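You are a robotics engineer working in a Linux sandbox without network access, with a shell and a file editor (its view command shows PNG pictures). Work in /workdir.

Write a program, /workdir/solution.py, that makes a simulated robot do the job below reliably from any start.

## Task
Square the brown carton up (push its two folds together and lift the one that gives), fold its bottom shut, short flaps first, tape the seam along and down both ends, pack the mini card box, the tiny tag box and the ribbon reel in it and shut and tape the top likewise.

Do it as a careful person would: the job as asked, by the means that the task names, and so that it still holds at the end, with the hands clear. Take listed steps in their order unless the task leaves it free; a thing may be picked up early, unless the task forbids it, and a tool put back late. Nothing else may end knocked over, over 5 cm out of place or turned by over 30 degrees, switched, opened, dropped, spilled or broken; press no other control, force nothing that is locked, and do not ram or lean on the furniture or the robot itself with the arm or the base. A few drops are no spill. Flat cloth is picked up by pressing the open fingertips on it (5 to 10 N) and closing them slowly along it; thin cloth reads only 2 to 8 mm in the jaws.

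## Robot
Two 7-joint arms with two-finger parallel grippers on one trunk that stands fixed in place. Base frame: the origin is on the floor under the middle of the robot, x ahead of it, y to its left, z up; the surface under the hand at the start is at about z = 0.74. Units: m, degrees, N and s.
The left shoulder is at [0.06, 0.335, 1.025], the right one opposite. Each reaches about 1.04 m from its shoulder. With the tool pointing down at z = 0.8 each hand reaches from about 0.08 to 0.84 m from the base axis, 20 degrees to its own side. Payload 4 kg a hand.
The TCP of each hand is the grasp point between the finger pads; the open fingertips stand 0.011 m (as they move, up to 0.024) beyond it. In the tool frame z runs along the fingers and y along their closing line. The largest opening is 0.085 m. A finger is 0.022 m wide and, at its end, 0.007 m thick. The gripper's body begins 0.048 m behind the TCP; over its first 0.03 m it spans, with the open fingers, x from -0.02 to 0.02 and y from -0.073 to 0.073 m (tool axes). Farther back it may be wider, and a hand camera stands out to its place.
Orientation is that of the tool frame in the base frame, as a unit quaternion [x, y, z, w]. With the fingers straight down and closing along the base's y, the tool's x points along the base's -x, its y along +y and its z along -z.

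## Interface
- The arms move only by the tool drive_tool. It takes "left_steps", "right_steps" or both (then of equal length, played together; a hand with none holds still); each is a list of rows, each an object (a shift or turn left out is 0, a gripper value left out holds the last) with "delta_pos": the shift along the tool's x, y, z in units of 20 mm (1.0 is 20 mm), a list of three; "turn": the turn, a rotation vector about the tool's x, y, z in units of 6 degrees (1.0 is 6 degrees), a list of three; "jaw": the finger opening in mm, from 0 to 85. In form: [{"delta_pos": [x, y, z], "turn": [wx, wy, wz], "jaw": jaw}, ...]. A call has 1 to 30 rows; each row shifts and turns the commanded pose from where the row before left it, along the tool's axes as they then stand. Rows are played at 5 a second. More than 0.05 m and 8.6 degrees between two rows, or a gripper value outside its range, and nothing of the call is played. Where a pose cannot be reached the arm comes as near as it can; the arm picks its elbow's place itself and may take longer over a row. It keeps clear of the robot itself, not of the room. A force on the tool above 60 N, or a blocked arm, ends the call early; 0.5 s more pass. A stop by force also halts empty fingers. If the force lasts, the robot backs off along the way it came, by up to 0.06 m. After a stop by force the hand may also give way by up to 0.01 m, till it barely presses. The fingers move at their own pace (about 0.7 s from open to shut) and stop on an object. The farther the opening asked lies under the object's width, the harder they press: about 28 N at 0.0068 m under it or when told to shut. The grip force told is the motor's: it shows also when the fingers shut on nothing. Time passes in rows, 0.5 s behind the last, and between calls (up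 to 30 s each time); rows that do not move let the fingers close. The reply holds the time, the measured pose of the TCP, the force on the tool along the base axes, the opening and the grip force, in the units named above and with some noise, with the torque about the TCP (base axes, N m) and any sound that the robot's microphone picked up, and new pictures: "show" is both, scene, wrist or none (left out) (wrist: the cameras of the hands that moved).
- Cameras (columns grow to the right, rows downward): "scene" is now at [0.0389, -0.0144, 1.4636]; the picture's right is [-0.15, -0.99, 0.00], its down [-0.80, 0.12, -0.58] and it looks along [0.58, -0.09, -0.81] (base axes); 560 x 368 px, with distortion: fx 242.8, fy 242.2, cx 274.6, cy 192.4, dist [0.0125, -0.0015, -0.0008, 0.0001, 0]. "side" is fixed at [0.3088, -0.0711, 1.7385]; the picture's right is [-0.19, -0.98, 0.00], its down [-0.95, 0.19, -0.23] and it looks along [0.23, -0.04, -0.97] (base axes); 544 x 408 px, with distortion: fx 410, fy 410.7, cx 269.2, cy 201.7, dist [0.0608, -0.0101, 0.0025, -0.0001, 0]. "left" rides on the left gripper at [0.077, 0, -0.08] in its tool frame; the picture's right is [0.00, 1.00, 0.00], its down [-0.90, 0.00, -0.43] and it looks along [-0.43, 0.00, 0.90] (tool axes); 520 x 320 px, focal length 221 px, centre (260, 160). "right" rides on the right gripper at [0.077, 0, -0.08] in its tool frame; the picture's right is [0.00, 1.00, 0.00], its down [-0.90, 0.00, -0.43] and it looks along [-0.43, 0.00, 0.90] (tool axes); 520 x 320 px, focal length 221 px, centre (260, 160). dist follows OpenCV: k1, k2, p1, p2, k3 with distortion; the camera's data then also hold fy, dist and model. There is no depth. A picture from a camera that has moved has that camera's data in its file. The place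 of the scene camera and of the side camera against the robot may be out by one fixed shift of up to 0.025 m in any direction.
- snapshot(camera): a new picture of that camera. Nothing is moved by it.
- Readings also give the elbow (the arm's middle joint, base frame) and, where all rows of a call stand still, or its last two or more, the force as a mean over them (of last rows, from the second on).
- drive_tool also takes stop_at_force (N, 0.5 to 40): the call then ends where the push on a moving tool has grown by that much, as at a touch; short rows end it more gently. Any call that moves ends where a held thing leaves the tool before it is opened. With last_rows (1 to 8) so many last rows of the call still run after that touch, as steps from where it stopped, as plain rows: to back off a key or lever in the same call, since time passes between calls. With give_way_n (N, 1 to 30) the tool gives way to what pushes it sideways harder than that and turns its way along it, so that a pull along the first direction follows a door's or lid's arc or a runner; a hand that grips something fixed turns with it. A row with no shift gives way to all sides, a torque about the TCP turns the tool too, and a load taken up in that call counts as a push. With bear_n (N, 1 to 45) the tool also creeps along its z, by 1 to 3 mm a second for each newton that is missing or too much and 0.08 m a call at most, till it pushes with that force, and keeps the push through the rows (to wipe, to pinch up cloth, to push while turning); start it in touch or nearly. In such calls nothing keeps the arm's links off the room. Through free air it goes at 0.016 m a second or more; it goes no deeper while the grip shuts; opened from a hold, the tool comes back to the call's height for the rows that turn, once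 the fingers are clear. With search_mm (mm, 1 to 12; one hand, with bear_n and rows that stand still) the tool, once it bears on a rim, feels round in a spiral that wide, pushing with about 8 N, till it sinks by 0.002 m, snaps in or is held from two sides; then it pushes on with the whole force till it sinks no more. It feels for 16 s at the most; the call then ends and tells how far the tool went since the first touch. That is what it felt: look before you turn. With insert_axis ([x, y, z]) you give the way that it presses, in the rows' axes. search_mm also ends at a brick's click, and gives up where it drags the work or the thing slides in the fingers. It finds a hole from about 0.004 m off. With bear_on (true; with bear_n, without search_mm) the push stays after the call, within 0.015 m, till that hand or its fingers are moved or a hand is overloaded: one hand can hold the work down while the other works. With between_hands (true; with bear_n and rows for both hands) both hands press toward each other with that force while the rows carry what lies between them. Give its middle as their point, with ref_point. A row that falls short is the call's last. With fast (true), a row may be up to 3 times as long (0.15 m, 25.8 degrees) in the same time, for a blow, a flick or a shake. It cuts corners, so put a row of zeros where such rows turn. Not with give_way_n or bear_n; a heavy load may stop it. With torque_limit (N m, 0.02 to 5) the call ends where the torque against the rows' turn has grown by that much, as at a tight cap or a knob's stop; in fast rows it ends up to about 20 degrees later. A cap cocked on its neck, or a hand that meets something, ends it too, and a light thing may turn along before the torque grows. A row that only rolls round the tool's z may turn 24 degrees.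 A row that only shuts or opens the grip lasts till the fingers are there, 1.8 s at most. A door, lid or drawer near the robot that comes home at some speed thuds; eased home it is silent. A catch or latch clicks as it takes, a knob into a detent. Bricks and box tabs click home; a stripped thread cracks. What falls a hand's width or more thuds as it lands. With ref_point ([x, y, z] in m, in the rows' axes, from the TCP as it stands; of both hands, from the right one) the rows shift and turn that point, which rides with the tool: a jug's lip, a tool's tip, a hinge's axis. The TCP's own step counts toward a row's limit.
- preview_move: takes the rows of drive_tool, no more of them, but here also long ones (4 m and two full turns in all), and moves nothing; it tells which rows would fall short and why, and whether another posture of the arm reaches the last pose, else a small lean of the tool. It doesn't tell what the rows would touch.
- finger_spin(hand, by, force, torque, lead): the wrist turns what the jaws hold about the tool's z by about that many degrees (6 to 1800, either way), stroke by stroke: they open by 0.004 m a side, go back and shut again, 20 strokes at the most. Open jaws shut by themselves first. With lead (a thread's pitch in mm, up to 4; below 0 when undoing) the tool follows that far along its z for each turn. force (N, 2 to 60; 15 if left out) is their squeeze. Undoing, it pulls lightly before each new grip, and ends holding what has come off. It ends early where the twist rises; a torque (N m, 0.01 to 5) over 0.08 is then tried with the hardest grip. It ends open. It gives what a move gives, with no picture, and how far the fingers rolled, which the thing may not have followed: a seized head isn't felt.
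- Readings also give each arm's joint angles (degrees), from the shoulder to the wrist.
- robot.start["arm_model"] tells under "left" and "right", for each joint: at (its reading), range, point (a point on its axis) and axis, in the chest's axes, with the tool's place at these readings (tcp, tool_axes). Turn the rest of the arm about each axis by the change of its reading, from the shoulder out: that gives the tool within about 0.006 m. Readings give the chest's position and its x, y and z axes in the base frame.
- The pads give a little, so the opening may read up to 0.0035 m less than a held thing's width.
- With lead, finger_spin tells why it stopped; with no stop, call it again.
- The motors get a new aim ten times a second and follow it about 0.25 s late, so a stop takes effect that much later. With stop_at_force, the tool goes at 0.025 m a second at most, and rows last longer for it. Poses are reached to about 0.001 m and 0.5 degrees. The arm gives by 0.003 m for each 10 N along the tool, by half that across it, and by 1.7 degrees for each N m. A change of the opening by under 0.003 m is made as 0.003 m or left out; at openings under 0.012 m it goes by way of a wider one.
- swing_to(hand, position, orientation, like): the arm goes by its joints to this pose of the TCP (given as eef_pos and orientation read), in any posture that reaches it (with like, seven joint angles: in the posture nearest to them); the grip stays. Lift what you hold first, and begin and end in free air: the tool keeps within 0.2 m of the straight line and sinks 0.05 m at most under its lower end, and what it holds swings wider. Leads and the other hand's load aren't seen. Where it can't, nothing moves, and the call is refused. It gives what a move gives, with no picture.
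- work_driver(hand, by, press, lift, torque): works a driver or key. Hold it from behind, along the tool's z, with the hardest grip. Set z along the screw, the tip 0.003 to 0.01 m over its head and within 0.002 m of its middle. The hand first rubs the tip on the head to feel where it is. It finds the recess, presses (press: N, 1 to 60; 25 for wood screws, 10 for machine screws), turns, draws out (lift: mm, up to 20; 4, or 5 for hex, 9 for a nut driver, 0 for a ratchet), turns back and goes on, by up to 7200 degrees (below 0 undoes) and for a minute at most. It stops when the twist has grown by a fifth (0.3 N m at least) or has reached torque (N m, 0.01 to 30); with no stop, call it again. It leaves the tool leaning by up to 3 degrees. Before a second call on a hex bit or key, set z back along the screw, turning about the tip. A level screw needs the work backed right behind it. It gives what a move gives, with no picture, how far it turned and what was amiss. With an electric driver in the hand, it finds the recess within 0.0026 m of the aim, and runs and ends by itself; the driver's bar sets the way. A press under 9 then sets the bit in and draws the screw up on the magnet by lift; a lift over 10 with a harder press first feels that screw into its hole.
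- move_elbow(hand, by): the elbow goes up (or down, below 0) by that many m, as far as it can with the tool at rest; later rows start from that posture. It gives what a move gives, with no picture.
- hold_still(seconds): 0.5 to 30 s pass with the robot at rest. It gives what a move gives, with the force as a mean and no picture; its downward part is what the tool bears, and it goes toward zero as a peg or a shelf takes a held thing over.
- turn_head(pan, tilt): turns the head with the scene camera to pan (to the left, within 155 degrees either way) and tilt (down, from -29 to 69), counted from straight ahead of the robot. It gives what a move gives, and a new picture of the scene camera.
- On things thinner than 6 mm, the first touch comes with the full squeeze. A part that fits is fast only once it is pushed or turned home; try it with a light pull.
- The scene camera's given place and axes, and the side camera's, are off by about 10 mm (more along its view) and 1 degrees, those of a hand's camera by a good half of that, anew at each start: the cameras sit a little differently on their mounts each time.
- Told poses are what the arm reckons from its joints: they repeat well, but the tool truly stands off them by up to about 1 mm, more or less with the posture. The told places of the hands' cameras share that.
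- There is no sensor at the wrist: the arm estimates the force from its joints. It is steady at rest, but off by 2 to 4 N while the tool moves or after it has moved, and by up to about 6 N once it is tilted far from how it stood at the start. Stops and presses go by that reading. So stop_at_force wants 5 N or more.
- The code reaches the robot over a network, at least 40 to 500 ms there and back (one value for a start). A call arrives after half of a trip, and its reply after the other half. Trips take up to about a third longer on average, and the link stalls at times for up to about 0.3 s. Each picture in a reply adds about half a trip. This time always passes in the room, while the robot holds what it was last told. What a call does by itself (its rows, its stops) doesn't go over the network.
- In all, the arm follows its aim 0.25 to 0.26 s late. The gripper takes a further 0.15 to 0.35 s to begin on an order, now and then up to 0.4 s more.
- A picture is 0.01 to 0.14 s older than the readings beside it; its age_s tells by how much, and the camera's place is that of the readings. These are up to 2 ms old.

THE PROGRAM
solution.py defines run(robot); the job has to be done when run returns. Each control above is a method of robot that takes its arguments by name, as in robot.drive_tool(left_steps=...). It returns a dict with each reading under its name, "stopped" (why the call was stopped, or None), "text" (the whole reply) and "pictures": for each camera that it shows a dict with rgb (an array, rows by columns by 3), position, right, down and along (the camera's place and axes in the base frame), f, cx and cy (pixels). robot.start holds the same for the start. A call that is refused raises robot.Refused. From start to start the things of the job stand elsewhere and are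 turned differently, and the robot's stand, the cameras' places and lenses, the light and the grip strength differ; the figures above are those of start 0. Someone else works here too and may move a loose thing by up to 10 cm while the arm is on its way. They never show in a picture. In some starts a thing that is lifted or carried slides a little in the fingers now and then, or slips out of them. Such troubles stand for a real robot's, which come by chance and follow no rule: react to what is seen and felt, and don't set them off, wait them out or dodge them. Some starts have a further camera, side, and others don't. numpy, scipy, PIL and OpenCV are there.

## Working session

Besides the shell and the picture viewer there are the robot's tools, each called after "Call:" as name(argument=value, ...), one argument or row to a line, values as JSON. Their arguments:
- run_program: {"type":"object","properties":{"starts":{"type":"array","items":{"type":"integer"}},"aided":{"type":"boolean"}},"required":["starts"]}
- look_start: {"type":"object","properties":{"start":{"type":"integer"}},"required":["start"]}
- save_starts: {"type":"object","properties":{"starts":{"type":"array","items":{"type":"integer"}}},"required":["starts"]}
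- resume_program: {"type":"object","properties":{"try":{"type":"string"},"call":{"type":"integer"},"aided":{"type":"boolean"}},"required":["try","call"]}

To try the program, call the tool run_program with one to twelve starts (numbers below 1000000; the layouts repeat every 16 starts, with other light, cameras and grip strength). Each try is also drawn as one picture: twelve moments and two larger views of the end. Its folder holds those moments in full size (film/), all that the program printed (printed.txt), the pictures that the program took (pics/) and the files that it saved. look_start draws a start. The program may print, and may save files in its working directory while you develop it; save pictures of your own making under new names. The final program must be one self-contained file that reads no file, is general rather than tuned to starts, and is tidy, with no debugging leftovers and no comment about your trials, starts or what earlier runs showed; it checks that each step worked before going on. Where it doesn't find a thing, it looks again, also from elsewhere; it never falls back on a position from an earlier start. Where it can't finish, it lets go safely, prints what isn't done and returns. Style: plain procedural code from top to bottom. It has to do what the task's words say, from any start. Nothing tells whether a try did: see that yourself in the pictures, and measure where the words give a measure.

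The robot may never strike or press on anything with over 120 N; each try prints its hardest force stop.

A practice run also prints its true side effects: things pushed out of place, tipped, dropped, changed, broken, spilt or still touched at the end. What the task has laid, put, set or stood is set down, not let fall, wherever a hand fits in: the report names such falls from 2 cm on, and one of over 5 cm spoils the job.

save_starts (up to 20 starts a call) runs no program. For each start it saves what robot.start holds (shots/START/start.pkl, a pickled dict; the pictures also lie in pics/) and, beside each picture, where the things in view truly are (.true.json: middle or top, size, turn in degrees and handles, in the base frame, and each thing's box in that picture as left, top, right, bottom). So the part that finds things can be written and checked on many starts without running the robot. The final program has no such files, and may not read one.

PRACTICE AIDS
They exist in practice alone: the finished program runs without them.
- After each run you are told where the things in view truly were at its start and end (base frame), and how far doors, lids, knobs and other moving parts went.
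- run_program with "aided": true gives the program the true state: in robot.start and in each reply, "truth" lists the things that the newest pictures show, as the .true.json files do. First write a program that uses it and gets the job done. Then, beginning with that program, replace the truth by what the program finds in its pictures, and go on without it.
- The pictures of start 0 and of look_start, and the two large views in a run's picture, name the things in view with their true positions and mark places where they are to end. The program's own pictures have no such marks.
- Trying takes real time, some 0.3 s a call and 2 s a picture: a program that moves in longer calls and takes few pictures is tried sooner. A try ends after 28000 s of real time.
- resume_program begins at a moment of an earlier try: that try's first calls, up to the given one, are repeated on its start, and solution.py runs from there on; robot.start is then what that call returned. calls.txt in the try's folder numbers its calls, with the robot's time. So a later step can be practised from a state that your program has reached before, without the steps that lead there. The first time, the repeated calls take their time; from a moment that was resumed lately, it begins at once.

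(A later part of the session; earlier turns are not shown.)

Call:
run_program(
  starts=[530,544,545,546,547,549,551,553,555,557,558],
  aided=false,
)

```text
start 530: the program ran to its end; ended at 1454 s after 466 calls; force stops 0; side effects: none; picture: runs/069_start530/film.png
truly, at the start (base frame, m): brown carton middle [0.425, -0.061, 0.742], turned -102.0 degrees; mini card box middle [0.477, 0.156, 0.756], turned -95.0 degrees; brown carton inside top [0.387, -0.053, 0.811], turned -102.0 degrees; tiny tag box middle [0.382, 0.114, 0.754], turned 128.0 degrees; ribbon reel middle [0.593, 0.057, 0.753], turned -128.0 degrees; brown carton back wall middle [0.398, -0.193, 0.75], turned to 178.0 degrees (shut 90.0, open 0.0); brown carton back top flap middle [0.477, -0.209, 0.75], turned to 0.0 degrees (shut 90.0, open 0.0); brown carton back bottom flap middle [0.32, -0.177, 0.75], turned to 0.0 degrees (shut 90.0, open 0.0); brown carton left wall middle [0.431, -0.034, 0.748], turned to 2.0 degrees (shut 90.0, open 0.0); brown carton front top flap middle [0.504, -0.077, 0.742], turned to 0.0 degrees (shut 90.0, open 0.0); brown carton left top flap middle [0.506, -0.049, 0.748], turned to 0.0 degrees (shut 90.0, open 0.0); brown carton front bottom flap middle [0.347, -0.045, 0.742], turned to 0.0 degrees (shut 90.0, open 0.0); brown carton left bottom flap middle [0.356, -0.018, 0.748], turned to 0.0 degrees (shut 90.0, open 0.0); red tape gun middle [0.462, -0.389, 0.769], turned 16.0 degrees; carton leaflet middle [0.793, -0.14, 0.873], turned -88.0 degrees
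truly, at the end (base frame, m): brown carton middle [0.46, -0.117, 0.787], turned 31.0 degrees; mini card box middle [0.556, -0.151, 0.763], turned -59.0 degrees; brown carton inside top [0.496, -0.176, 0.748], turned 31.0 degrees; tiny tag box middle [0.445, -0.216, 0.761], turned 124.0 degrees; ribbon reel middle [0.501, -0.183, 0.757], turned -141.0 degrees; red tape gun middle [0.473, -0.39, 0.769], turned 18.0 degrees
truly, parts that move: brown carton back wall turns from 90 (shut) to 0 (open) degrees: 178 at the start, 45 to 178 on the way, 91.6 at the end; brown carton back top flap turns from 90 (shut) to 0 (open) degrees: 0 at the start, -50.1 to 90.4 on the way, 90.2 at the end; brown carton back bottom flap turns from 90 (shut) to 0 (open) degrees: 0 at the start, -1.5 to 90.4 on the way, 90 at the end; brown carton left wall turns from 90 (shut) to 0 (open) degrees: 2 at the start, 2 to 135 on the way, 88.4 at the end; brown carton front top flap turns from 90 (shut) to 0 (open) degrees: 0 at the start, -46.3 to 90.4 on the way, 90.4 at the end; brown carton left top flap turns from 90 (shut) to 0 (open) degrees: 0 at the start, 0 to 140.9 on the way, 90 at the end; brown carton front bottom flap turns from 90 (shut) to 0 (open) degrees: 0 at the start, -1.5 to 90.4 on the way, 90 at the end; brown carton left bottom flap turns from 90 (shut) to 0 (open) degrees: 0 at the start, 0 to 147.1 on the way, 89.7 at the end

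start 544: the program ran to its end; ended at 1270 s after 432 calls; force stops 0; side effects: none; picture: runs/069_start544/film.png
truly, at the start (base frame, m): brown carton middle [0.481, -0.077, 0.742], turned -83.0 degrees; mini card box middle [0.633, 0.079, 0.756], turned 9.0 degrees; brown carton inside top [0.442, -0.082, 0.811], turned -83.0 degrees; tiny tag box middle [0.503, 0.1, 0.754], turned 144.0 degrees; ribbon reel middle [0.764, 0.078, 0.753], turned -167.0 degrees; brown carton back wall middle [0.497, -0.211, 0.75], turned to 178.0 degrees (shut 90.0, open 0.0); brown carton back bottom flap middle [0.417, -0.221, 0.75], turned to 0.0 degrees (shut 90.0, open 0.0); brown carton back top flap middle [0.576, -0.202, 0.75], turned to 0.0 degrees (shut 90.0, open 0.0); brown carton front bottom flap middle [0.401, -0.087, 0.742], turned to 0.0 degrees (shut 90.0, open 0.0); brown carton left wall middle [0.478, -0.05, 0.748], turned to 2.0 degrees (shut 90.0, open 0.0); brown carton left bottom flap middle [0.402, -0.059, 0.748], turned to 0.0 degrees (shut 90.0, open 0.0); brown carton front top flap middle [0.56, -0.068, 0.742], turned to 0.0 degrees (shut 90.0, open 0.0); brown carton left top flap middle [0.553, -0.041, 0.748], turned to 0.0 degrees (shut 90.0, open 0.0); red tape gun middle [0.538, -0.52, 0.769], turned 5.0 degrees; carton leaflet middle [0.878, -0.221, 0.873], turned -81.0 degrees
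truly, at the end (base frame, m): brown carton middle [0.461, -0.143, 0.787], turned 27.0 degrees; mini card box middle [0.558, -0.181, 0.763], turned 118.0 degrees; brown carton inside top [0.493, -0.205, 0.748], turned 27.0 degrees; tiny tag box middle [0.44, -0.243, 0.761], turned 121.0 degrees; ribbon reel middle [0.499, -0.212, 0.756], turned 174.0 degrees; red tape gun middle [0.546, -0.521, 0.769], turned 6.0 degrees
truly, parts that move: brown carton back wall turns from 90 (shut) to 0 (open) degrees: 178 at the start, 45 to 178 on the way, 91.6 at the end; brown carton back bottom flap turns from 90 (shut) to 0 (open) degrees: 0 at the start, -1.5 to 90.4 on the way, 90 at the end; brown carton back top flap turns from 90 (shut) to 0 (open) degrees: 0 at the start, -51.2 to 90.3 on the way, 90.2 at the end; brown carton front bottom flap turns from 90 (shut) to 0 (open) degrees: 0 at the start, -1.5 to 90.4 on the way, 90 at the end; brown carton left wall turns from 90 (shut) to 0 (open) degrees: 2 at the start, 2 to 135 on the way, 88.4 at the end; brown carton left bottom flap turns from 90 (shut) to 0 (open) degrees: 0 at the start, 0 to 150.8 on the way, 89.7 at the end; brown carton front top flap turns from 90 (shut) to 0 (open) degrees: 0 at the start, -44.7 to 90.4 on the way, 90.4 at the end; brown carton left top flap turns from 90 (shut) to 0 (open) degrees: 0 at the start, 0 to 140.7 on the way, 90 at the end

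start 545: the program ran to its end; ended at 1305 s after 435 calls; force stops 0; side effects: none; picture: runs/069_start545/film.png
truly, at the start (base frame, m): brown carton middle [0.572, -0.017, 0.742], turned -87.0 degrees; mini card box middle [0.491, 0.163, 0.756], turned 138.0 degrees; brown carton inside top [0.532, -0.019, 0.811], turned -87.0 degrees; tiny tag box middle [0.384, 0.0, 0.754], turned 97.0 degrees; ribbon reel middle [0.677, 0.122, 0.753], turned 163.0 degrees; brown carton back bottom flap middle [0.499, -0.156, 0.75], turned to 0.0 degrees (shut 90.0, open 0.0); brown carton back wall middle [0.579, -0.152, 0.75], turned to 178.0 degrees (shut 90.0, open 0.0); brown carton back top flap middle [0.659, -0.147, 0.75], turned to 0.0 degrees (shut 90.0, open 0.0); brown carton front bottom flap middle [0.492, -0.021, 0.742], turned to 0.0 degrees (shut 90.0, open 0.0); brown carton left bottom flap middle [0.494, 0.007, 0.748], turned to 0.0 degrees (shut 90.0, open 0.0); brown carton left wall middle [0.57, 0.011, 0.748], turned to 2.0 degrees (shut 90.0, open 0.0); brown carton front top flap middle [0.652, -0.013, 0.742], turned to 0.0 degrees (shut 90.0, open 0.0); red tape gun middle [0.539, -0.456, 0.769], turned -25.0 degrees; brown carton left top flap middle [0.647, 0.015, 0.748], turned to 0.0 degrees (shut 90.0, open 0.0); carton leaflet middle [0.872, -0.04, 0.873], turned -103.0 degrees
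truly, at the end (base frame, m): brown carton middle [0.468, -0.143, 0.787], turned 27.0 degrees; mini card box middle [0.563, -0.182, 0.763], turned 117.0 degrees; brown carton inside top [0.5, -0.205, 0.748], turned 27.0 degrees; tiny tag box middle [0.443, -0.241, 0.761], turned 119.0 degrees; ribbon reel middle [0.505, -0.213, 0.756], turned 145.0 degrees; red tape gun middle [0.544, -0.459, 0.769], turned -24.0 degrees
truly, parts that move: brown carton back bottom flap turns from 90 (shut) to 0 (open) degrees: 0 at the start, -0.6 to 90.5 on the way, 90 at the end; brown carton back wall turns from 90 (shut) to 0 (open) degrees: 178 at the start, 45 to 178 on the way, 91.6 at the end; brown carton back top flap turns from 90 (shut) to 0 (open) degrees: 0 at the start, -49.3 to 90.4 on the way, 90.2 at the end; brown carton front bottom flap turns from 90 (shut) to 0 (open) degrees: 0 at the start, -1.5 to 90.4 on the way, 90 at the end; brown carton left bottom flap turns from 90 (shut) to 0 (open) degrees: 0 at the start, 0 to 141.5 on the way, 89.7 at the end; brown carton left wall turns from 90 (shut) to 0 (open) degrees: 2 at the start, 2 to 135 on the way, 88.4 at the end; brown carton front top flap turns from 90 (shut) to 0 (open) degrees: 0 at the start, -45.2 to 90.4 on the way, 90.4 at the end; brown carton left top flap turns from 90 (shut) to 0 (open) degrees: 0 at the start, 0 to 140.8 on the way, 90 at the end

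start 546: the program ran to its end; ended at 1593 s after 543 calls; force stops 0; side effects: none; picture: runs/069_start546/film.png
truly, at the start (base frame, m): brown carton middle [0.425, -0.06, 0.742], turned -102.0 degrees; mini card box middle [0.477, 0.156, 0.756], turned -95.0 degrees; brown carton inside top [0.387, -0.053, 0.811], turned -102.0 degrees; tiny tag box middle [0.382, 0.115, 0.754], turned 128.0 degrees; ribbon reel middle [0.593, 0.057, 0.753], turned -128.0 degrees; brown carton back top flap middle [0.477, -0.209, 0.75], turned to 0.0 degrees (shut 90.0, open 0.0); brown carton back wall middle [0.398, -0.193, 0.75], turned to 178.0 degrees (shut 90.0, open 0.0); red tape gun middle [0.462, -0.389, 0.769], turned 16.0 degrees; brown carton left top flap middle [0.506, -0.049, 0.748], turned to 0.0 degrees (shut 90.0, open 0.0); brown carton left wall middle [0.431, -0.033, 0.748], turned to 2.0 degrees (shut 90.0, open 0.0); brown carton left bottom flap middle [0.356, -0.018, 0.748], turned to 0.0 degrees (shut 90.0, open 0.0); brown carton front top flap middle [0.504, -0.077, 0.742], turned to 0.0 degrees (shut 90.0, open 0.0); brown carton back bottom flap middle [0.32, -0.177, 0.75], turned to 0.0 degrees (shut 90.0, open 0.0); brown carton front bottom flap middle [0.347, -0.044, 0.742], turned to 0.0 degrees (shut 90.0, open 0.0); carton leaflet middle [0.793, -0.139, 0.873], turned -88.0 degrees
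truly, at the end (base frame, m): brown carton middle [0.447, -0.122, 0.787], turned 28.0 degrees; mini card box middle [0.543, -0.16, 0.763], turned -60.0 degrees; brown carton inside top [0.479, -0.183, 0.748], turned 28.0 degrees; tiny tag box middle [0.432, -0.231, 0.761], turned 122.0 degrees; ribbon reel middle [0.488, -0.196, 0.756], turned -142.0 degrees; red tape gun middle [0.471, -0.384, 0.769], turned 16.0 degrees
truly, parts that move: brown carton back top flap turns from 90 (shut) to 0 (open) degrees: 0 at the start, -51 to 90.3 on the way, 90.2 at the end; brown carton back wall turns from 90 (shut) to 0 (open) degrees: 178 at the start, 45 to 178 on the way, 91.6 at the end; brown carton left top flap turns from 90 (shut) to 0 (open) degrees: 0 at the start, 0 to 140.7 on the way, 90 at the end; brown carton left wall turns from 90 (shut) to 0 (open) degrees: 2 at the start, 2 to 135 on the way, 88.4 at the end; brown carton left bottom flap turns from 90 (shut) to 0 (open) degrees: 0 at the start, 0 to 144.6 on the way, 89.7 at the end; brown carton front top flap turns from 90 (shut) to 0 (open) degrees: 0 at the start, -45 to 90.4 on the way, 90.4 at the end; brown carton back bottom flap turns from 90 (shut) to 0 (open) degrees: 0 at the start, -0.4 to 90.4 on the way, 90 at the end; brown carton front bottom flap turns from 90 (shut) to 0 (open) degrees: 0 at the start, -1.5 to 90.4 on the way, 90 at the end
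tape_seam: the tape gun has slipped out of the fingers

start 547: the program ran to its end; ended at 1432 s after 462 calls; force stops 0; side effects: none; picture: runs/069_start547/film.png
truly, at the start (base frame, m): brown carton middle [0.522, -0.14, 0.742], turned -103.0 degrees; mini card box middle [0.583, 0.125, 0.756], turned -124.0 degrees; brown carton inside top [0.483, -0.132, 0.811], turned -103.0 degrees; tiny tag box middle [0.589, 0.014, 0.754], turned 173.0 degrees; ribbon reel middle [0.68, 0.147, 0.753], turned 22.0 degrees; brown carton back wall middle [0.492, -0.272, 0.75], turned to 178.0 degrees (shut 90.0, open 0.0); brown carton back bottom flap middle [0.414, -0.254, 0.75], turned to 0.0 degrees (shut 90.0, open 0.0); brown carton back top flap middle [0.57, -0.29, 0.75], turned to 0.0 degrees (shut 90.0, open 0.0); red tape gun middle [0.511, -0.479, 0.769], turned 0.0 degrees; brown carton front bottom flap middle [0.444, -0.122, 0.742], turned to 0.0 degrees (shut 90.0, open 0.0); brown carton left wall middle [0.528, -0.113, 0.748], turned to 2.0 degrees (shut 90.0, open 0.0); brown carton left bottom flap middle [0.454, -0.096, 0.748], turned to 0.0 degrees (shut 90.0, open 0.0); brown carton front top flap middle [0.6, -0.158, 0.742], turned to 0.0 degrees (shut 90.0, open 0.0); brown carton left top flap middle [0.602, -0.13, 0.748], turned to 0.0 degrees (shut 90.0, open 0.0); carton leaflet middle [0.836, -0.19, 0.873], turned -90.0 degrees
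truly, at the end (base frame, m): brown carton middle [0.461, -0.145, 0.787], turned 26.0 degrees; mini card box middle [0.557, -0.185, 0.763], turned -62.0 degrees; brown carton inside top [0.491, -0.207, 0.748], turned 26.0 degrees; tiny tag box middle [0.438, -0.244, 0.761], turned -61.0 degrees; ribbon reel middle [0.497, -0.215, 0.756], turned 0.0 degrees; red tape gun middle [0.518, -0.48, 0.769], turned 1.0 degrees
truly, parts that move: brown carton back wall turns from 90 (shut) to 0 (open) degrees: 178 at the start, 45 to 178 on the way, 91.6 at the end; brown carton back bottom flap turns from 90 (shut) to 0 (open) degrees: 0 at the start, -1.5 to 90.4 on the way, 90 at the end; brown carton back top flap turns from 90 (shut) to 0 (open) degrees: 0 at the start, -49.8 to 90.3 on the way, 90.2 at the end; brown carton front bottom flap turns from 90 (shut) to 0 (open) degrees: 0 at the start, -1.5 to 90.4 on the way, 90 at the end; brown carton left wall turns from 90 (shut) to 0 (open) degrees: 2 at the start, 2 to 135 on the way, 88.4 at the end; brown carton left bottom flap turns from 90 (shut) to 0 (open) degrees: 0 at the start, 0 to 151.7 on the way, 89.7 at the end; brown carton front top flap turns from 90 (shut) to 0 (open) degrees: 0 at the start, -45.8 to 90.4 on the way, 90.4 at the end; brown carton left top flap turns from 90 (shut) to 0 (open) degrees: 0 at the start, 0 to 140.7 on the way, 90 at the end

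start 549: the program ran to its end; ended at 1399 s after 465 calls; force stops 0; side effects: none; picture: runs/069_start549/film.png
truly, at the start (base frame, m): brown carton middle [0.559, -0.2, 0.742], turned -96.0 degrees; mini card box middle [0.574, 0.035, 0.756], turned 119.0 degrees; brown carton inside top [0.519, -0.195, 0.811], turned -96.0 degrees; tiny tag box middle [0.694, 0.056, 0.754], turned -52.0 degrees; ribbon reel middle [0.376, -0.049, 0.753], turned -87.0 degrees; brown carton back wall middle [0.545, -0.334, 0.75], turned to 178.0 degrees (shut 90.0, open 0.0); brown carton back bottom flap middle [0.465, -0.325, 0.75], turned to 0.0 degrees (shut 90.0, open 0.0); brown carton back top flap middle [0.624, -0.342, 0.75], turned to 0.0 degrees (shut 90.0, open 0.0); brown carton left wall middle [0.562, -0.172, 0.748], turned to 2.0 degrees (shut 90.0, open 0.0); brown carton front bottom flap middle [0.479, -0.191, 0.742], turned to 0.0 degrees (shut 90.0, open 0.0); brown carton front top flap middle [0.638, -0.208, 0.742], turned to 0.0 degrees (shut 90.0, open 0.0); brown carton left bottom flap middle [0.486, -0.164, 0.748], turned to 0.0 degrees (shut 90.0, open 0.0); brown carton left top flap middle [0.637, -0.18, 0.748], turned to 0.0 degrees (shut 90.0, open 0.0); red tape gun middle [0.552, -0.499, 0.769], turned -16.0 degrees; carton leaflet middle [0.892, -0.152, 0.873], turned -94.0 degrees
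truly, at the end (base frame, m): brown carton middle [0.466, -0.139, 0.787], turned 24.0 degrees; mini card box middle [0.558, -0.183, 0.763], turned 113.0 degrees; brown carton inside top [0.494, -0.203, 0.748], turned 24.0 degrees; tiny tag box middle [0.437, -0.237, 0.761], turned -65.0 degrees; ribbon reel middle [0.498, -0.211, 0.756], turned -109.0 degrees; red tape gun middle [0.558, -0.496, 0.769], turned -17.0 degrees
truly, parts that move: brown carton back wall turns from 90 (shut) to 0 (open) degrees: 178 at the start, 45 to 178 on the way, 90.8 at the end; brown carton back bottom flap turns from 90 (shut) to 0 (open) degrees: 0 at the start, -0.9 to 90.4 on the way, 90 at the end; brown carton back top flap turns from 90 (shut) to 0 (open) degrees: 0 at the start, -49.2 to 90.3 on the way, 90.2 at the end; brown carton left wall turns from 90 (shut) to 0 (open) degrees: 2 at the start, 2 to 135 on the way, 89.2 at the end; brown carton front bottom flap turns from 90 (shut) to 0 (open) degrees: 0 at the start, -1.5 to 90.4 on the way, 90 at the end; brown carton front top flap turns from 90 (shut) to 0 (open) degrees: 0 at the start, -45.1 to 90.4 on the way, 90.4 at the end; brown carton left bottom flap turns from 90 (shut) to 0 (open) degrees: 0 at the start, 0 to 140.3 on the way, 89.7 at the end; brown carton left top flap turns from 90 (shut) to 0 (open) degrees: 0 at the start, 0 to 141 on the way, 90 at the end

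start 551: the program ran to its end; ended at 1385 s after 446 calls; force stops 0; side effects: none; picture: runs/069_start551/film.png
truly, at the start (base frame, m): brown carton middle [0.41, -0.111, 0.742], turned -85.0 degrees; mini card box middle [0.454, 0.067, 0.756], turned 16.0 degrees; brown carton inside top [0.371, -0.114, 0.811], turned -85.0 degrees; tiny tag box middle [0.328, 0.102, 0.754], turned 166.0 degrees; ribbon reel middle [0.526, 0.162, 0.753], turned -142.0 degrees; brown carton back top flap middle [0.503, -0.237, 0.75], turned to 0.0 degrees (shut 90.0, open 0.0); brown carton back wall middle [0.423, -0.245, 0.75], turned to 178.0 degrees (shut 90.0, open 0.0); brown carton back bottom flap middle [0.344, -0.252, 0.75], turned to 0.0 degrees (shut 90.0, open 0.0); brown carton front top flap middle [0.49, -0.103, 0.742], turned to 0.0 degrees (shut 90.0, open 0.0); brown carton left top flap middle [0.484, -0.076, 0.748], turned to 0.0 degrees (shut 90.0, open 0.0); brown carton left wall middle [0.408, -0.083, 0.748], turned to 2.0 degrees (shut 90.0, open 0.0); brown carton front bottom flap middle [0.331, -0.118, 0.742], turned to 0.0 degrees (shut 90.0, open 0.0); carton leaflet middle [0.699, -0.041, 0.873], turned -94.0 degrees; brown carton left bottom flap middle [0.332, -0.09, 0.748], turned to 0.0 degrees (shut 90.0, open 0.0); red tape gun middle [0.411, -0.478, 0.769], turned -19.0 degrees
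truly, at the end (base frame, m): brown carton middle [0.413, -0.059, 0.787], turned 38.0 degrees; mini card box middle [0.516, -0.078, 0.763], turned 130.0 degrees; brown carton inside top [0.456, -0.113, 0.748], turned 38.0 degrees; tiny tag box middle [0.41, -0.159, 0.761], turned -50.0 degrees; ribbon reel middle [0.463, -0.119, 0.757], turned -151.0 degrees; red tape gun middle [0.418, -0.478, 0.769], turned -18.0 degrees; yellow t-shirt middle [0.614, -0.717, 0.777], its own corners (two of the hem, then the upper outer ends) [[0.628, -0.765, 0.745], [0.568, -0.748, 0.746], [0.527, -0.719, 0.745], [0.627, -0.682, 0.746]], the middle of its top edge [0.568, -0.735, 0.791], 18% lying open; t-shirt basket middle [0.602, -0.72, 0.772], turned 0.0 degrees
truly, parts that move: brown carton back top flap turns from 90 (shut) to 0 (open) degrees: 0 at the start, -51.1 to 90.4 on the way, 90.2 at the end; brown carton back wall turns from 90 (shut) to 0 (open) degrees: 178 at the start, 45 to 178 on the way, 91.6 at the end; brown carton back bottom flap turns from 90 (shut) to 0 (open) degrees: 0 at the start, -1.1 to 90.4 on the way, 90 at the end; brown carton front top flap turns from 90 (shut) to 0 (open) degrees: 0 at the start, -44.3 to 90.4 on the way, 90.4 at the end; brown carton left top flap turns from 90 (shut) to 0 (open) degrees: 0 at the start, 0 to 140.8 on the way, 90 at the end; brown carton left wall turns from 90 (shut) to 0 (open) degrees: 2 at the start, 2 to 135 on the way, 88.4 at the end; brown carton front bottom flap turns from 90 (shut) to 0 (open) degrees: 0 at the start, -1.5 to 90.4 on the way, 90 at the end; brown carton left bottom flap turns from 90 (shut) to 0 (open) degrees: 0 at the start, 0 to 145.8 on the way, 89.7 at the end

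start 553: the program ran to its end; ended at 1398 s after 458 calls; force stops 0; side effects: none; picture: runs/069_start553/film.png
truly, at the start (base frame, m): brown carton middle [0.585, -0.118, 0.742], turned -74.0 degrees; mini card box middle [0.732, 0.092, 0.756], turned 111.0 degrees; brown carton inside top [0.547, -0.129, 0.811], turned -74.0 degrees; tiny tag box middle [0.433, 0.109, 0.754], turned 42.0 degrees; ribbon reel middle [0.613, 0.058, 0.753], turned 65.0 degrees; brown carton left bottom flap middle [0.504, -0.113, 0.748], turned to 0.0 degrees (shut 90.0, open 0.0); brown carton front bottom flap middle [0.508, -0.141, 0.742], turned to 0.0 degrees (shut 90.0, open 0.0); brown carton back bottom flap middle [0.545, -0.27, 0.75], turned to 0.0 degrees (shut 90.0, open 0.0); brown carton left wall middle [0.577, -0.092, 0.748], turned to 2.0 degrees (shut 90.0, open 0.0); brown carton back wall middle [0.622, -0.248, 0.75], turned to 178.0 degrees (shut 90.0, open 0.0); brown carton left top flap middle [0.65, -0.071, 0.748], turned to 0.0 degrees (shut 90.0, open 0.0); brown carton front top flap middle [0.662, -0.096, 0.742], turned to 0.0 degrees (shut 90.0, open 0.0); brown carton back top flap middle [0.699, -0.226, 0.75], turned to 0.0 degrees (shut 90.0, open 0.0)
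truly, at the end (base frame, m): brown carton middle [0.465, -0.142, 0.787], turned 26.0 degrees; mini card box middle [0.559, -0.183, 0.763], turned 116.0 degrees; brown carton inside top [0.496, -0.204, 0.748], turned 26.0 degrees; tiny tag box middle [0.443, -0.239, 0.761], turned 118.0 degrees; ribbon reel middle [0.5, -0.213, 0.756], turned 48.0 degrees; red tape gun middle [0.56, -0.507, 0.769], turned 15.0 degrees
truly, parts that move: brown carton left bottom flap turns from 90 (shut) to 0 (open) degrees: 0 at the start, 0 to 142.1 on the way, 89.7 at the end; brown carton front bottom flap turns from 90 (shut) to 0 (open) degrees: 0 at the start, -1.5 to 90.4 on the way, 90 at the end; brown carton back bottom flap turns from 90 (shut) to 0 (open) degrees: 0 at the start, -1.1 to 90.4 on the way, 90 at the end; brown carton left wall turns from 90 (shut) to 0 (open) degrees: 2 at the start, 2 to 135 on the way, 88.7 at the end; brown carton back wall turns from 90 (shut) to 0 (open) degrees: 178 at the start, 45 to 178 on the way, 91.3 at the end; brown carton left top flap turns from 90 (shut) to 0 (open) degrees: 0 at the start, 0 to 140.8 on the way, 90 at the end; brown carton front top flap turns from 90 (shut) to 0 (open) degrees: 0 at the start, -45.3 to 90.4 on the way, 90.4 at the end; brown carton back top flap turns from 90 (shut) to 0 (open) degrees: 0 at the start, -50.7 to 90.4 on the way, 90.2 at the end

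start 555: the program ran to its end; ended at 1458 s after 465 calls; force stops 0; side effects: none; picture: runs/069_start555/film.png
truly, at the start (base frame, m): brown carton middle [0.502, -0.164, 0.742], turned -100.0 degrees; mini card box middle [0.521, 0.003, 0.756], turned -85.0 degrees; brown carton inside top [0.463, -0.157, 0.811], turned -100.0 degrees; tiny tag box middle [0.622, 0.082, 0.754], turned -178.0 degrees; ribbon reel middle [0.635, -0.028, 0.753], turned 131.0 degrees; brown carton back top flap middle [0.557, -0.311, 0.75], turned to 0.0 degrees (shut 90.0, open 0.0); brown carton back wall middle [0.478, -0.296, 0.75], turned to 178.0 degrees (shut 90.0, open 0.0); red tape gun middle [0.571, -0.515, 0.769], turned -5.0 degrees; brown carton back bottom flap middle [0.4, -0.282, 0.75], turned to 0.0 degrees (shut 90.0, open 0.0); brown carton left wall middle [0.507, -0.136, 0.748], turned to 2.0 degrees (shut 90.0, open 0.0); brown carton left bottom flap middle [0.432, -0.123, 0.748], turned to 0.0 degrees (shut 90.0, open 0.0); brown carton left top flap middle [0.582, -0.15, 0.748], turned to 0.0 degrees (shut 90.0, open 0.0); brown carton front bottom flap middle [0.424, -0.149, 0.742], turned to 0.0 degrees (shut 90.0, open 0.0); brown carton front top flap middle [0.581, -0.178, 0.742], turned to 0.0 degrees (shut 90.0, open 0.0); carton leaflet middle [0.83, -0.191, 0.873], turned -83.0 degrees
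truly, at the end (base frame, m): brown carton middle [0.472, -0.148, 0.787], turned 26.0 degrees; mini card box middle [0.565, -0.186, 0.763], turned -64.0 degrees; brown carton inside top [0.502, -0.21, 0.748], turned 26.0 degrees; tiny tag box middle [0.448, -0.245, 0.761], turned -62.0 degrees; ribbon reel middle [0.507, -0.217, 0.756], turned 109.0 degrees; red tape gun middle [0.575, -0.521, 0.769], turned -5.0 degrees
truly, parts that move: brown carton back top flap turns from 90 (shut) to 0 (open) degrees: 0 at the start, -50 to 90.3 on the way, 90.2 at the end; brown carton back wall turns from 90 (shut) to 0 (open) degrees: 178 at the start, 45 to 178 on the way, 91.6 at the end; brown carton back bottom flap turns from 90 (shut) to 0 (open) degrees: 0 at the start, -1.1 to 90.5 on the way, 90 at the end; brown carton left wall turns from 90 (shut) to 0 (open) degrees: 2 at the start, 2 to 135 on the way, 88.4 at the end; brown carton left bottom flap turns from 90 (shut) to 0 (open) degrees: 0 at the start, 0 to 144.9 on the way, 89.7 at the end; brown carton left top flap turns from 90 (shut) to 0 (open) degrees: 0 at the start, 0 to 140.9 on the way, 90 at the end; brown carton front bottom flap turns from 90 (shut) to 0 (open) degrees: 0 at the start, -1.5 to 90.4 on the way, 90 at the end; brown carton front top flap turns from 90 (shut) to 0 (open) degrees: 0 at the start, -46.1 to 90.4 on the way, 90.4 at the end

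start 557: the program ran to its end; ended at 1373 s after 444 calls; force stops 0; side effects: none; picture: runs/069_start557/film.png
truly, at the start (base frame, m): brown carton middle [0.512, -0.137, 0.742], turned -98.0 degrees; mini card box middle [0.558, 0.03, 0.756], turned 176.0 degrees; brown carton inside top [0.473, -0.131, 0.811], turned -98.0 degrees; tiny tag box middle [0.43, 0.05, 0.754], turned -133.0 degrees; ribbon reel middle [0.703, 0.001, 0.753], turned 137.0 degrees; brown carton back top flap middle [0.572, -0.281, 0.75], turned to 0.0 degrees (shut 90.0, open 0.0); brown carton back wall middle [0.493, -0.27, 0.75], turned to 178.0 degrees (shut 90.0, open 0.0); red tape gun middle [0.534, -0.513, 0.769], turned 1.0 degrees; brown carton back bottom flap middle [0.414, -0.259, 0.75], turned to 0.0 degrees (shut 90.0, open 0.0); brown carton front top flap middle [0.591, -0.148, 0.742], turned to 0.0 degrees (shut 90.0, open 0.0); brown carton left top flap middle [0.591, -0.12, 0.748], turned to 0.0 degrees (shut 90.0, open 0.0); brown carton left wall middle [0.516, -0.109, 0.748], turned to 2.0 degrees (shut 90.0, open 0.0); brown carton left bottom flap middle [0.44, -0.098, 0.748], turned to 0.0 degrees (shut 90.0, open 0.0); brown carton front bottom flap middle [0.433, -0.125, 0.742], turned to 0.0 degrees (shut 90.0, open 0.0); carton leaflet middle [0.906, -0.134, 0.873], turned -83.0 degrees
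truly, at the end (base frame, m): brown carton middle [0.465, -0.144, 0.787], turned 26.0 degrees; mini card box middle [0.559, -0.18, 0.763], turned -63.0 degrees; brown carton inside top [0.495, -0.206, 0.748], turned 26.0 degrees; tiny tag box middle [0.44, -0.242, 0.761], turned -63.0 degrees; ribbon reel middle [0.5, -0.213, 0.756], turned 118.0 degrees; red tape gun middle [0.541, -0.514, 0.769], turned 1.0 degrees
truly, parts that move: brown carton back top flap turns from 90 (shut) to 0 (open) degrees: 0 at the start, -50.5 to 90.3 on the way, 90.2 at the end; brown carton back wall turns from 90 (shut) to 0 (open) degrees: 178 at the start, 45 to 178 on the way, 91.6 at the end; brown carton back bottom flap turns from 90 (shut) to 0 (open) degrees: 0 at the start, -1.4 to 90.4 on the way, 90 at the end; brown carton front top flap turns from 90 (shut) to 0 (open) degrees: 0 at the start, -44.8 to 90.4 on the way, 90.4 at the end; brown carton left top flap turns from 90 (shut) to 0 (open) degrees: 0 at the start, 0 to 140.8 on the way, 90 at the end; brown carton left wall turns from 90 (shut) to 0 (open) degrees: 2 at the start, 2 to 135 on the way, 88.4 at the end; brown carton left bottom flap turns from 90 (shut) to 0 (open) degrees: 0 at the start, 0 to 149.6 on the way, 89.7 at the end; brown carton front bottom flap turns from 90 (shut) to 0 (open) degrees: 0 at the start, -1.5 to 90.4 on the way, 90 at the end

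start 558: the program ran to its end; ended at 1358 s after 471 calls; force stops 0; side effects: none; picture: runs/069_start558/film.png
truly, at the start (base frame, m): brown carton middle [0.431, -0.161, 0.742], turned -21.0 degrees; mini card box middle [0.616, 0.067, 0.756], turned 98.0 degrees; brown carton inside top [0.417, -0.198, 0.811], turned -21.0 degrees; tiny tag box middle [0.343, 0.062, 0.754], turned -54.0 degrees; ribbon reel middle [0.451, 0.032, 0.753], turned 25.0 degrees; brown carton back bottom flap middle [0.528, -0.285, 0.75], turned to 0.0 degrees (shut 90.0, open 0.0); red tape gun middle [0.51, -0.546, 0.769], turned 8.0 degrees; brown carton back wall middle [0.557, -0.21, 0.75], turned to 178.0 degrees (shut 90.0, open 0.0); brown carton front bottom flap middle [0.402, -0.236, 0.742], turned to 0.0 degrees (shut 90.0, open 0.0); brown carton left bottom flap middle [0.378, -0.222, 0.748], turned to 0.0 degrees (shut 90.0, open 0.0); carton leaflet middle [0.792, -0.284, 0.873], turned -87.0 degrees; brown carton left wall middle [0.405, -0.151, 0.748], turned to 2.0 degrees (shut 90.0, open 0.0); brown carton back top flap middle [0.586, -0.136, 0.75], turned to 0.0 degrees (shut 90.0, open 0.0); brown carton front top flap middle [0.46, -0.087, 0.742], turned to 0.0 degrees (shut 90.0, open 0.0); brown carton left top flap middle [0.433, -0.08, 0.748], turned to 0.0 degrees (shut 90.0, open 0.0)
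truly, at the end (base frame, m): brown carton middle [0.469, -0.14, 0.787], turned 26.0 degrees; mini card box middle [0.563, -0.179, 0.763], turned 117.0 degrees; brown carton inside top [0.5, -0.202, 0.748], turned 26.0 degrees; tiny tag box middle [0.447, -0.239, 0.761], turned -62.0 degrees; ribbon reel middle [0.505, -0.21, 0.756], turned 7.0 degrees; red tape gun middle [0.517, -0.542, 0.769], turned 9.0 degrees
truly, parts that move: brown carton back bottom flap turns from 90 (shut) to 0 (open) degrees: 0 at the start, -1.2 to 90.5 on the way, 90 at the end; brown carton back wall turns from 90 (shut) to 0 (open) degrees: 178 at the start, 45 to 178 on the way, 91.6 at the end; brown carton front bottom flap turns from 90 (shut) to 0 (open) degrees: 0 at the start, -1.5 to 90.4 on the way, 90 at the end; brown carton left bottom flap turns from 90 (shut) to 0 (open) degrees: 0 at the start, 0 to 144 on the way, 89.7 at the end; brown carton left wall turns from 90 (shut) to 0 (open) degrees: 2 at the start, 2 to 135 on the way, 88.4 at the end; brown carton back top flap turns from 90 (shut) to 0 (open) degrees: 0 at the start, -50.8 to 90.4 on the way, 90.1 at the end; brown carton front top flap turns from 90 (shut) to 0 (open) degrees: 0 at the start, -45.3 to 90.4 on the way, 90.4 at the end; brown carton left top flap turns from 90 (shut) to 0 (open) degrees: 0 at the start, 0 to 140.9 on the way, 90 at the end
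```

```bash
cd /workdir && cmp solution.py old/ctx18/solution.py && echo final-in-place; python3 tp2.py 069
```

```text
final-in-place
530 ['254_scene.png', '497_scene.png'] 498_left.png
544 ['226_scene.png', '461_scene.png'] 462_left.png
545 ['232_scene.png', '463_scene.png'] 464_left.png
546 ['256_scene.png', '574_scene.png'] 575_left.png
547 ['260_scene.png', '495_scene.png'] 496_left.png
549 ['260_scene.png', '498_scene.png'] 499_left.png
551 ['237_scene.png', '477_scene.png'] 478_left.png
553 ['255_scene.png', '491_scene.png'] 492_left.png
555 ['255_scene.png', '495_scene.png'] 496_left.png
557 ['235_scene.png', '472_scene.png'] 473_left.png
558 ['263_scene.png', '503_scene.png'] 504_left.png
```

View /workdir/tmp/w.png

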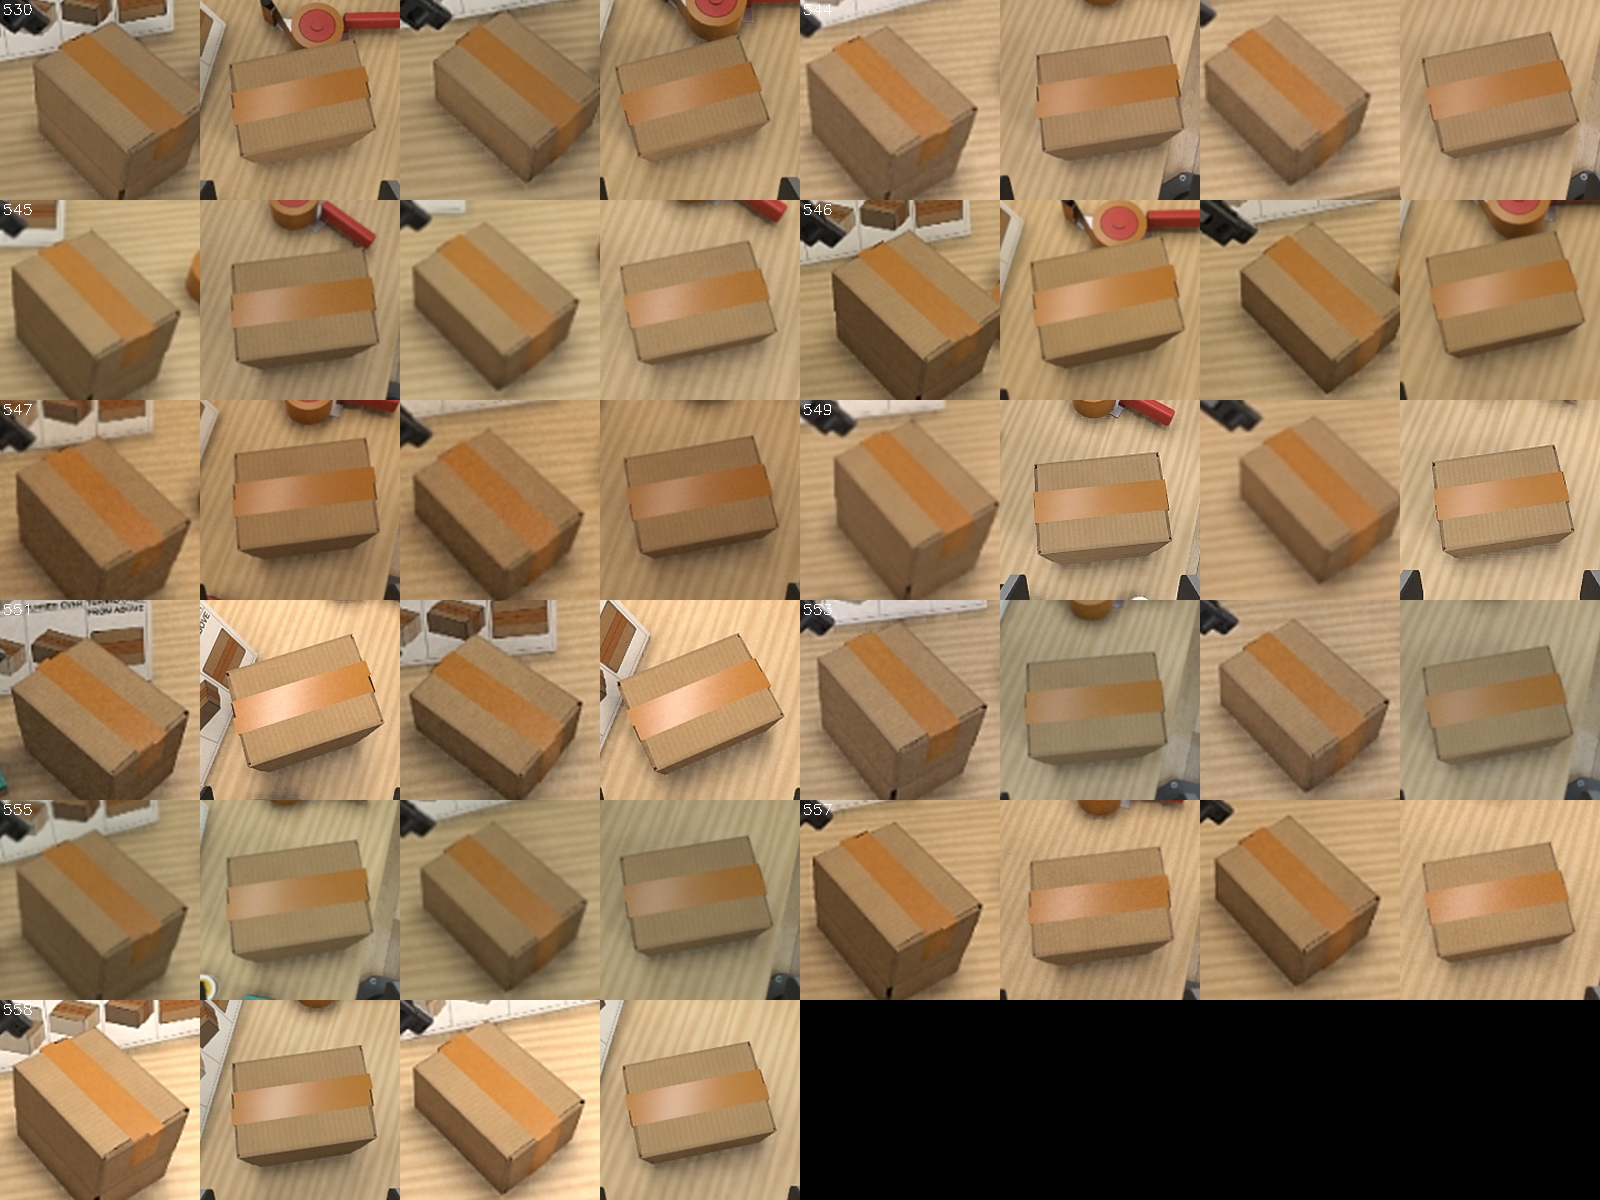

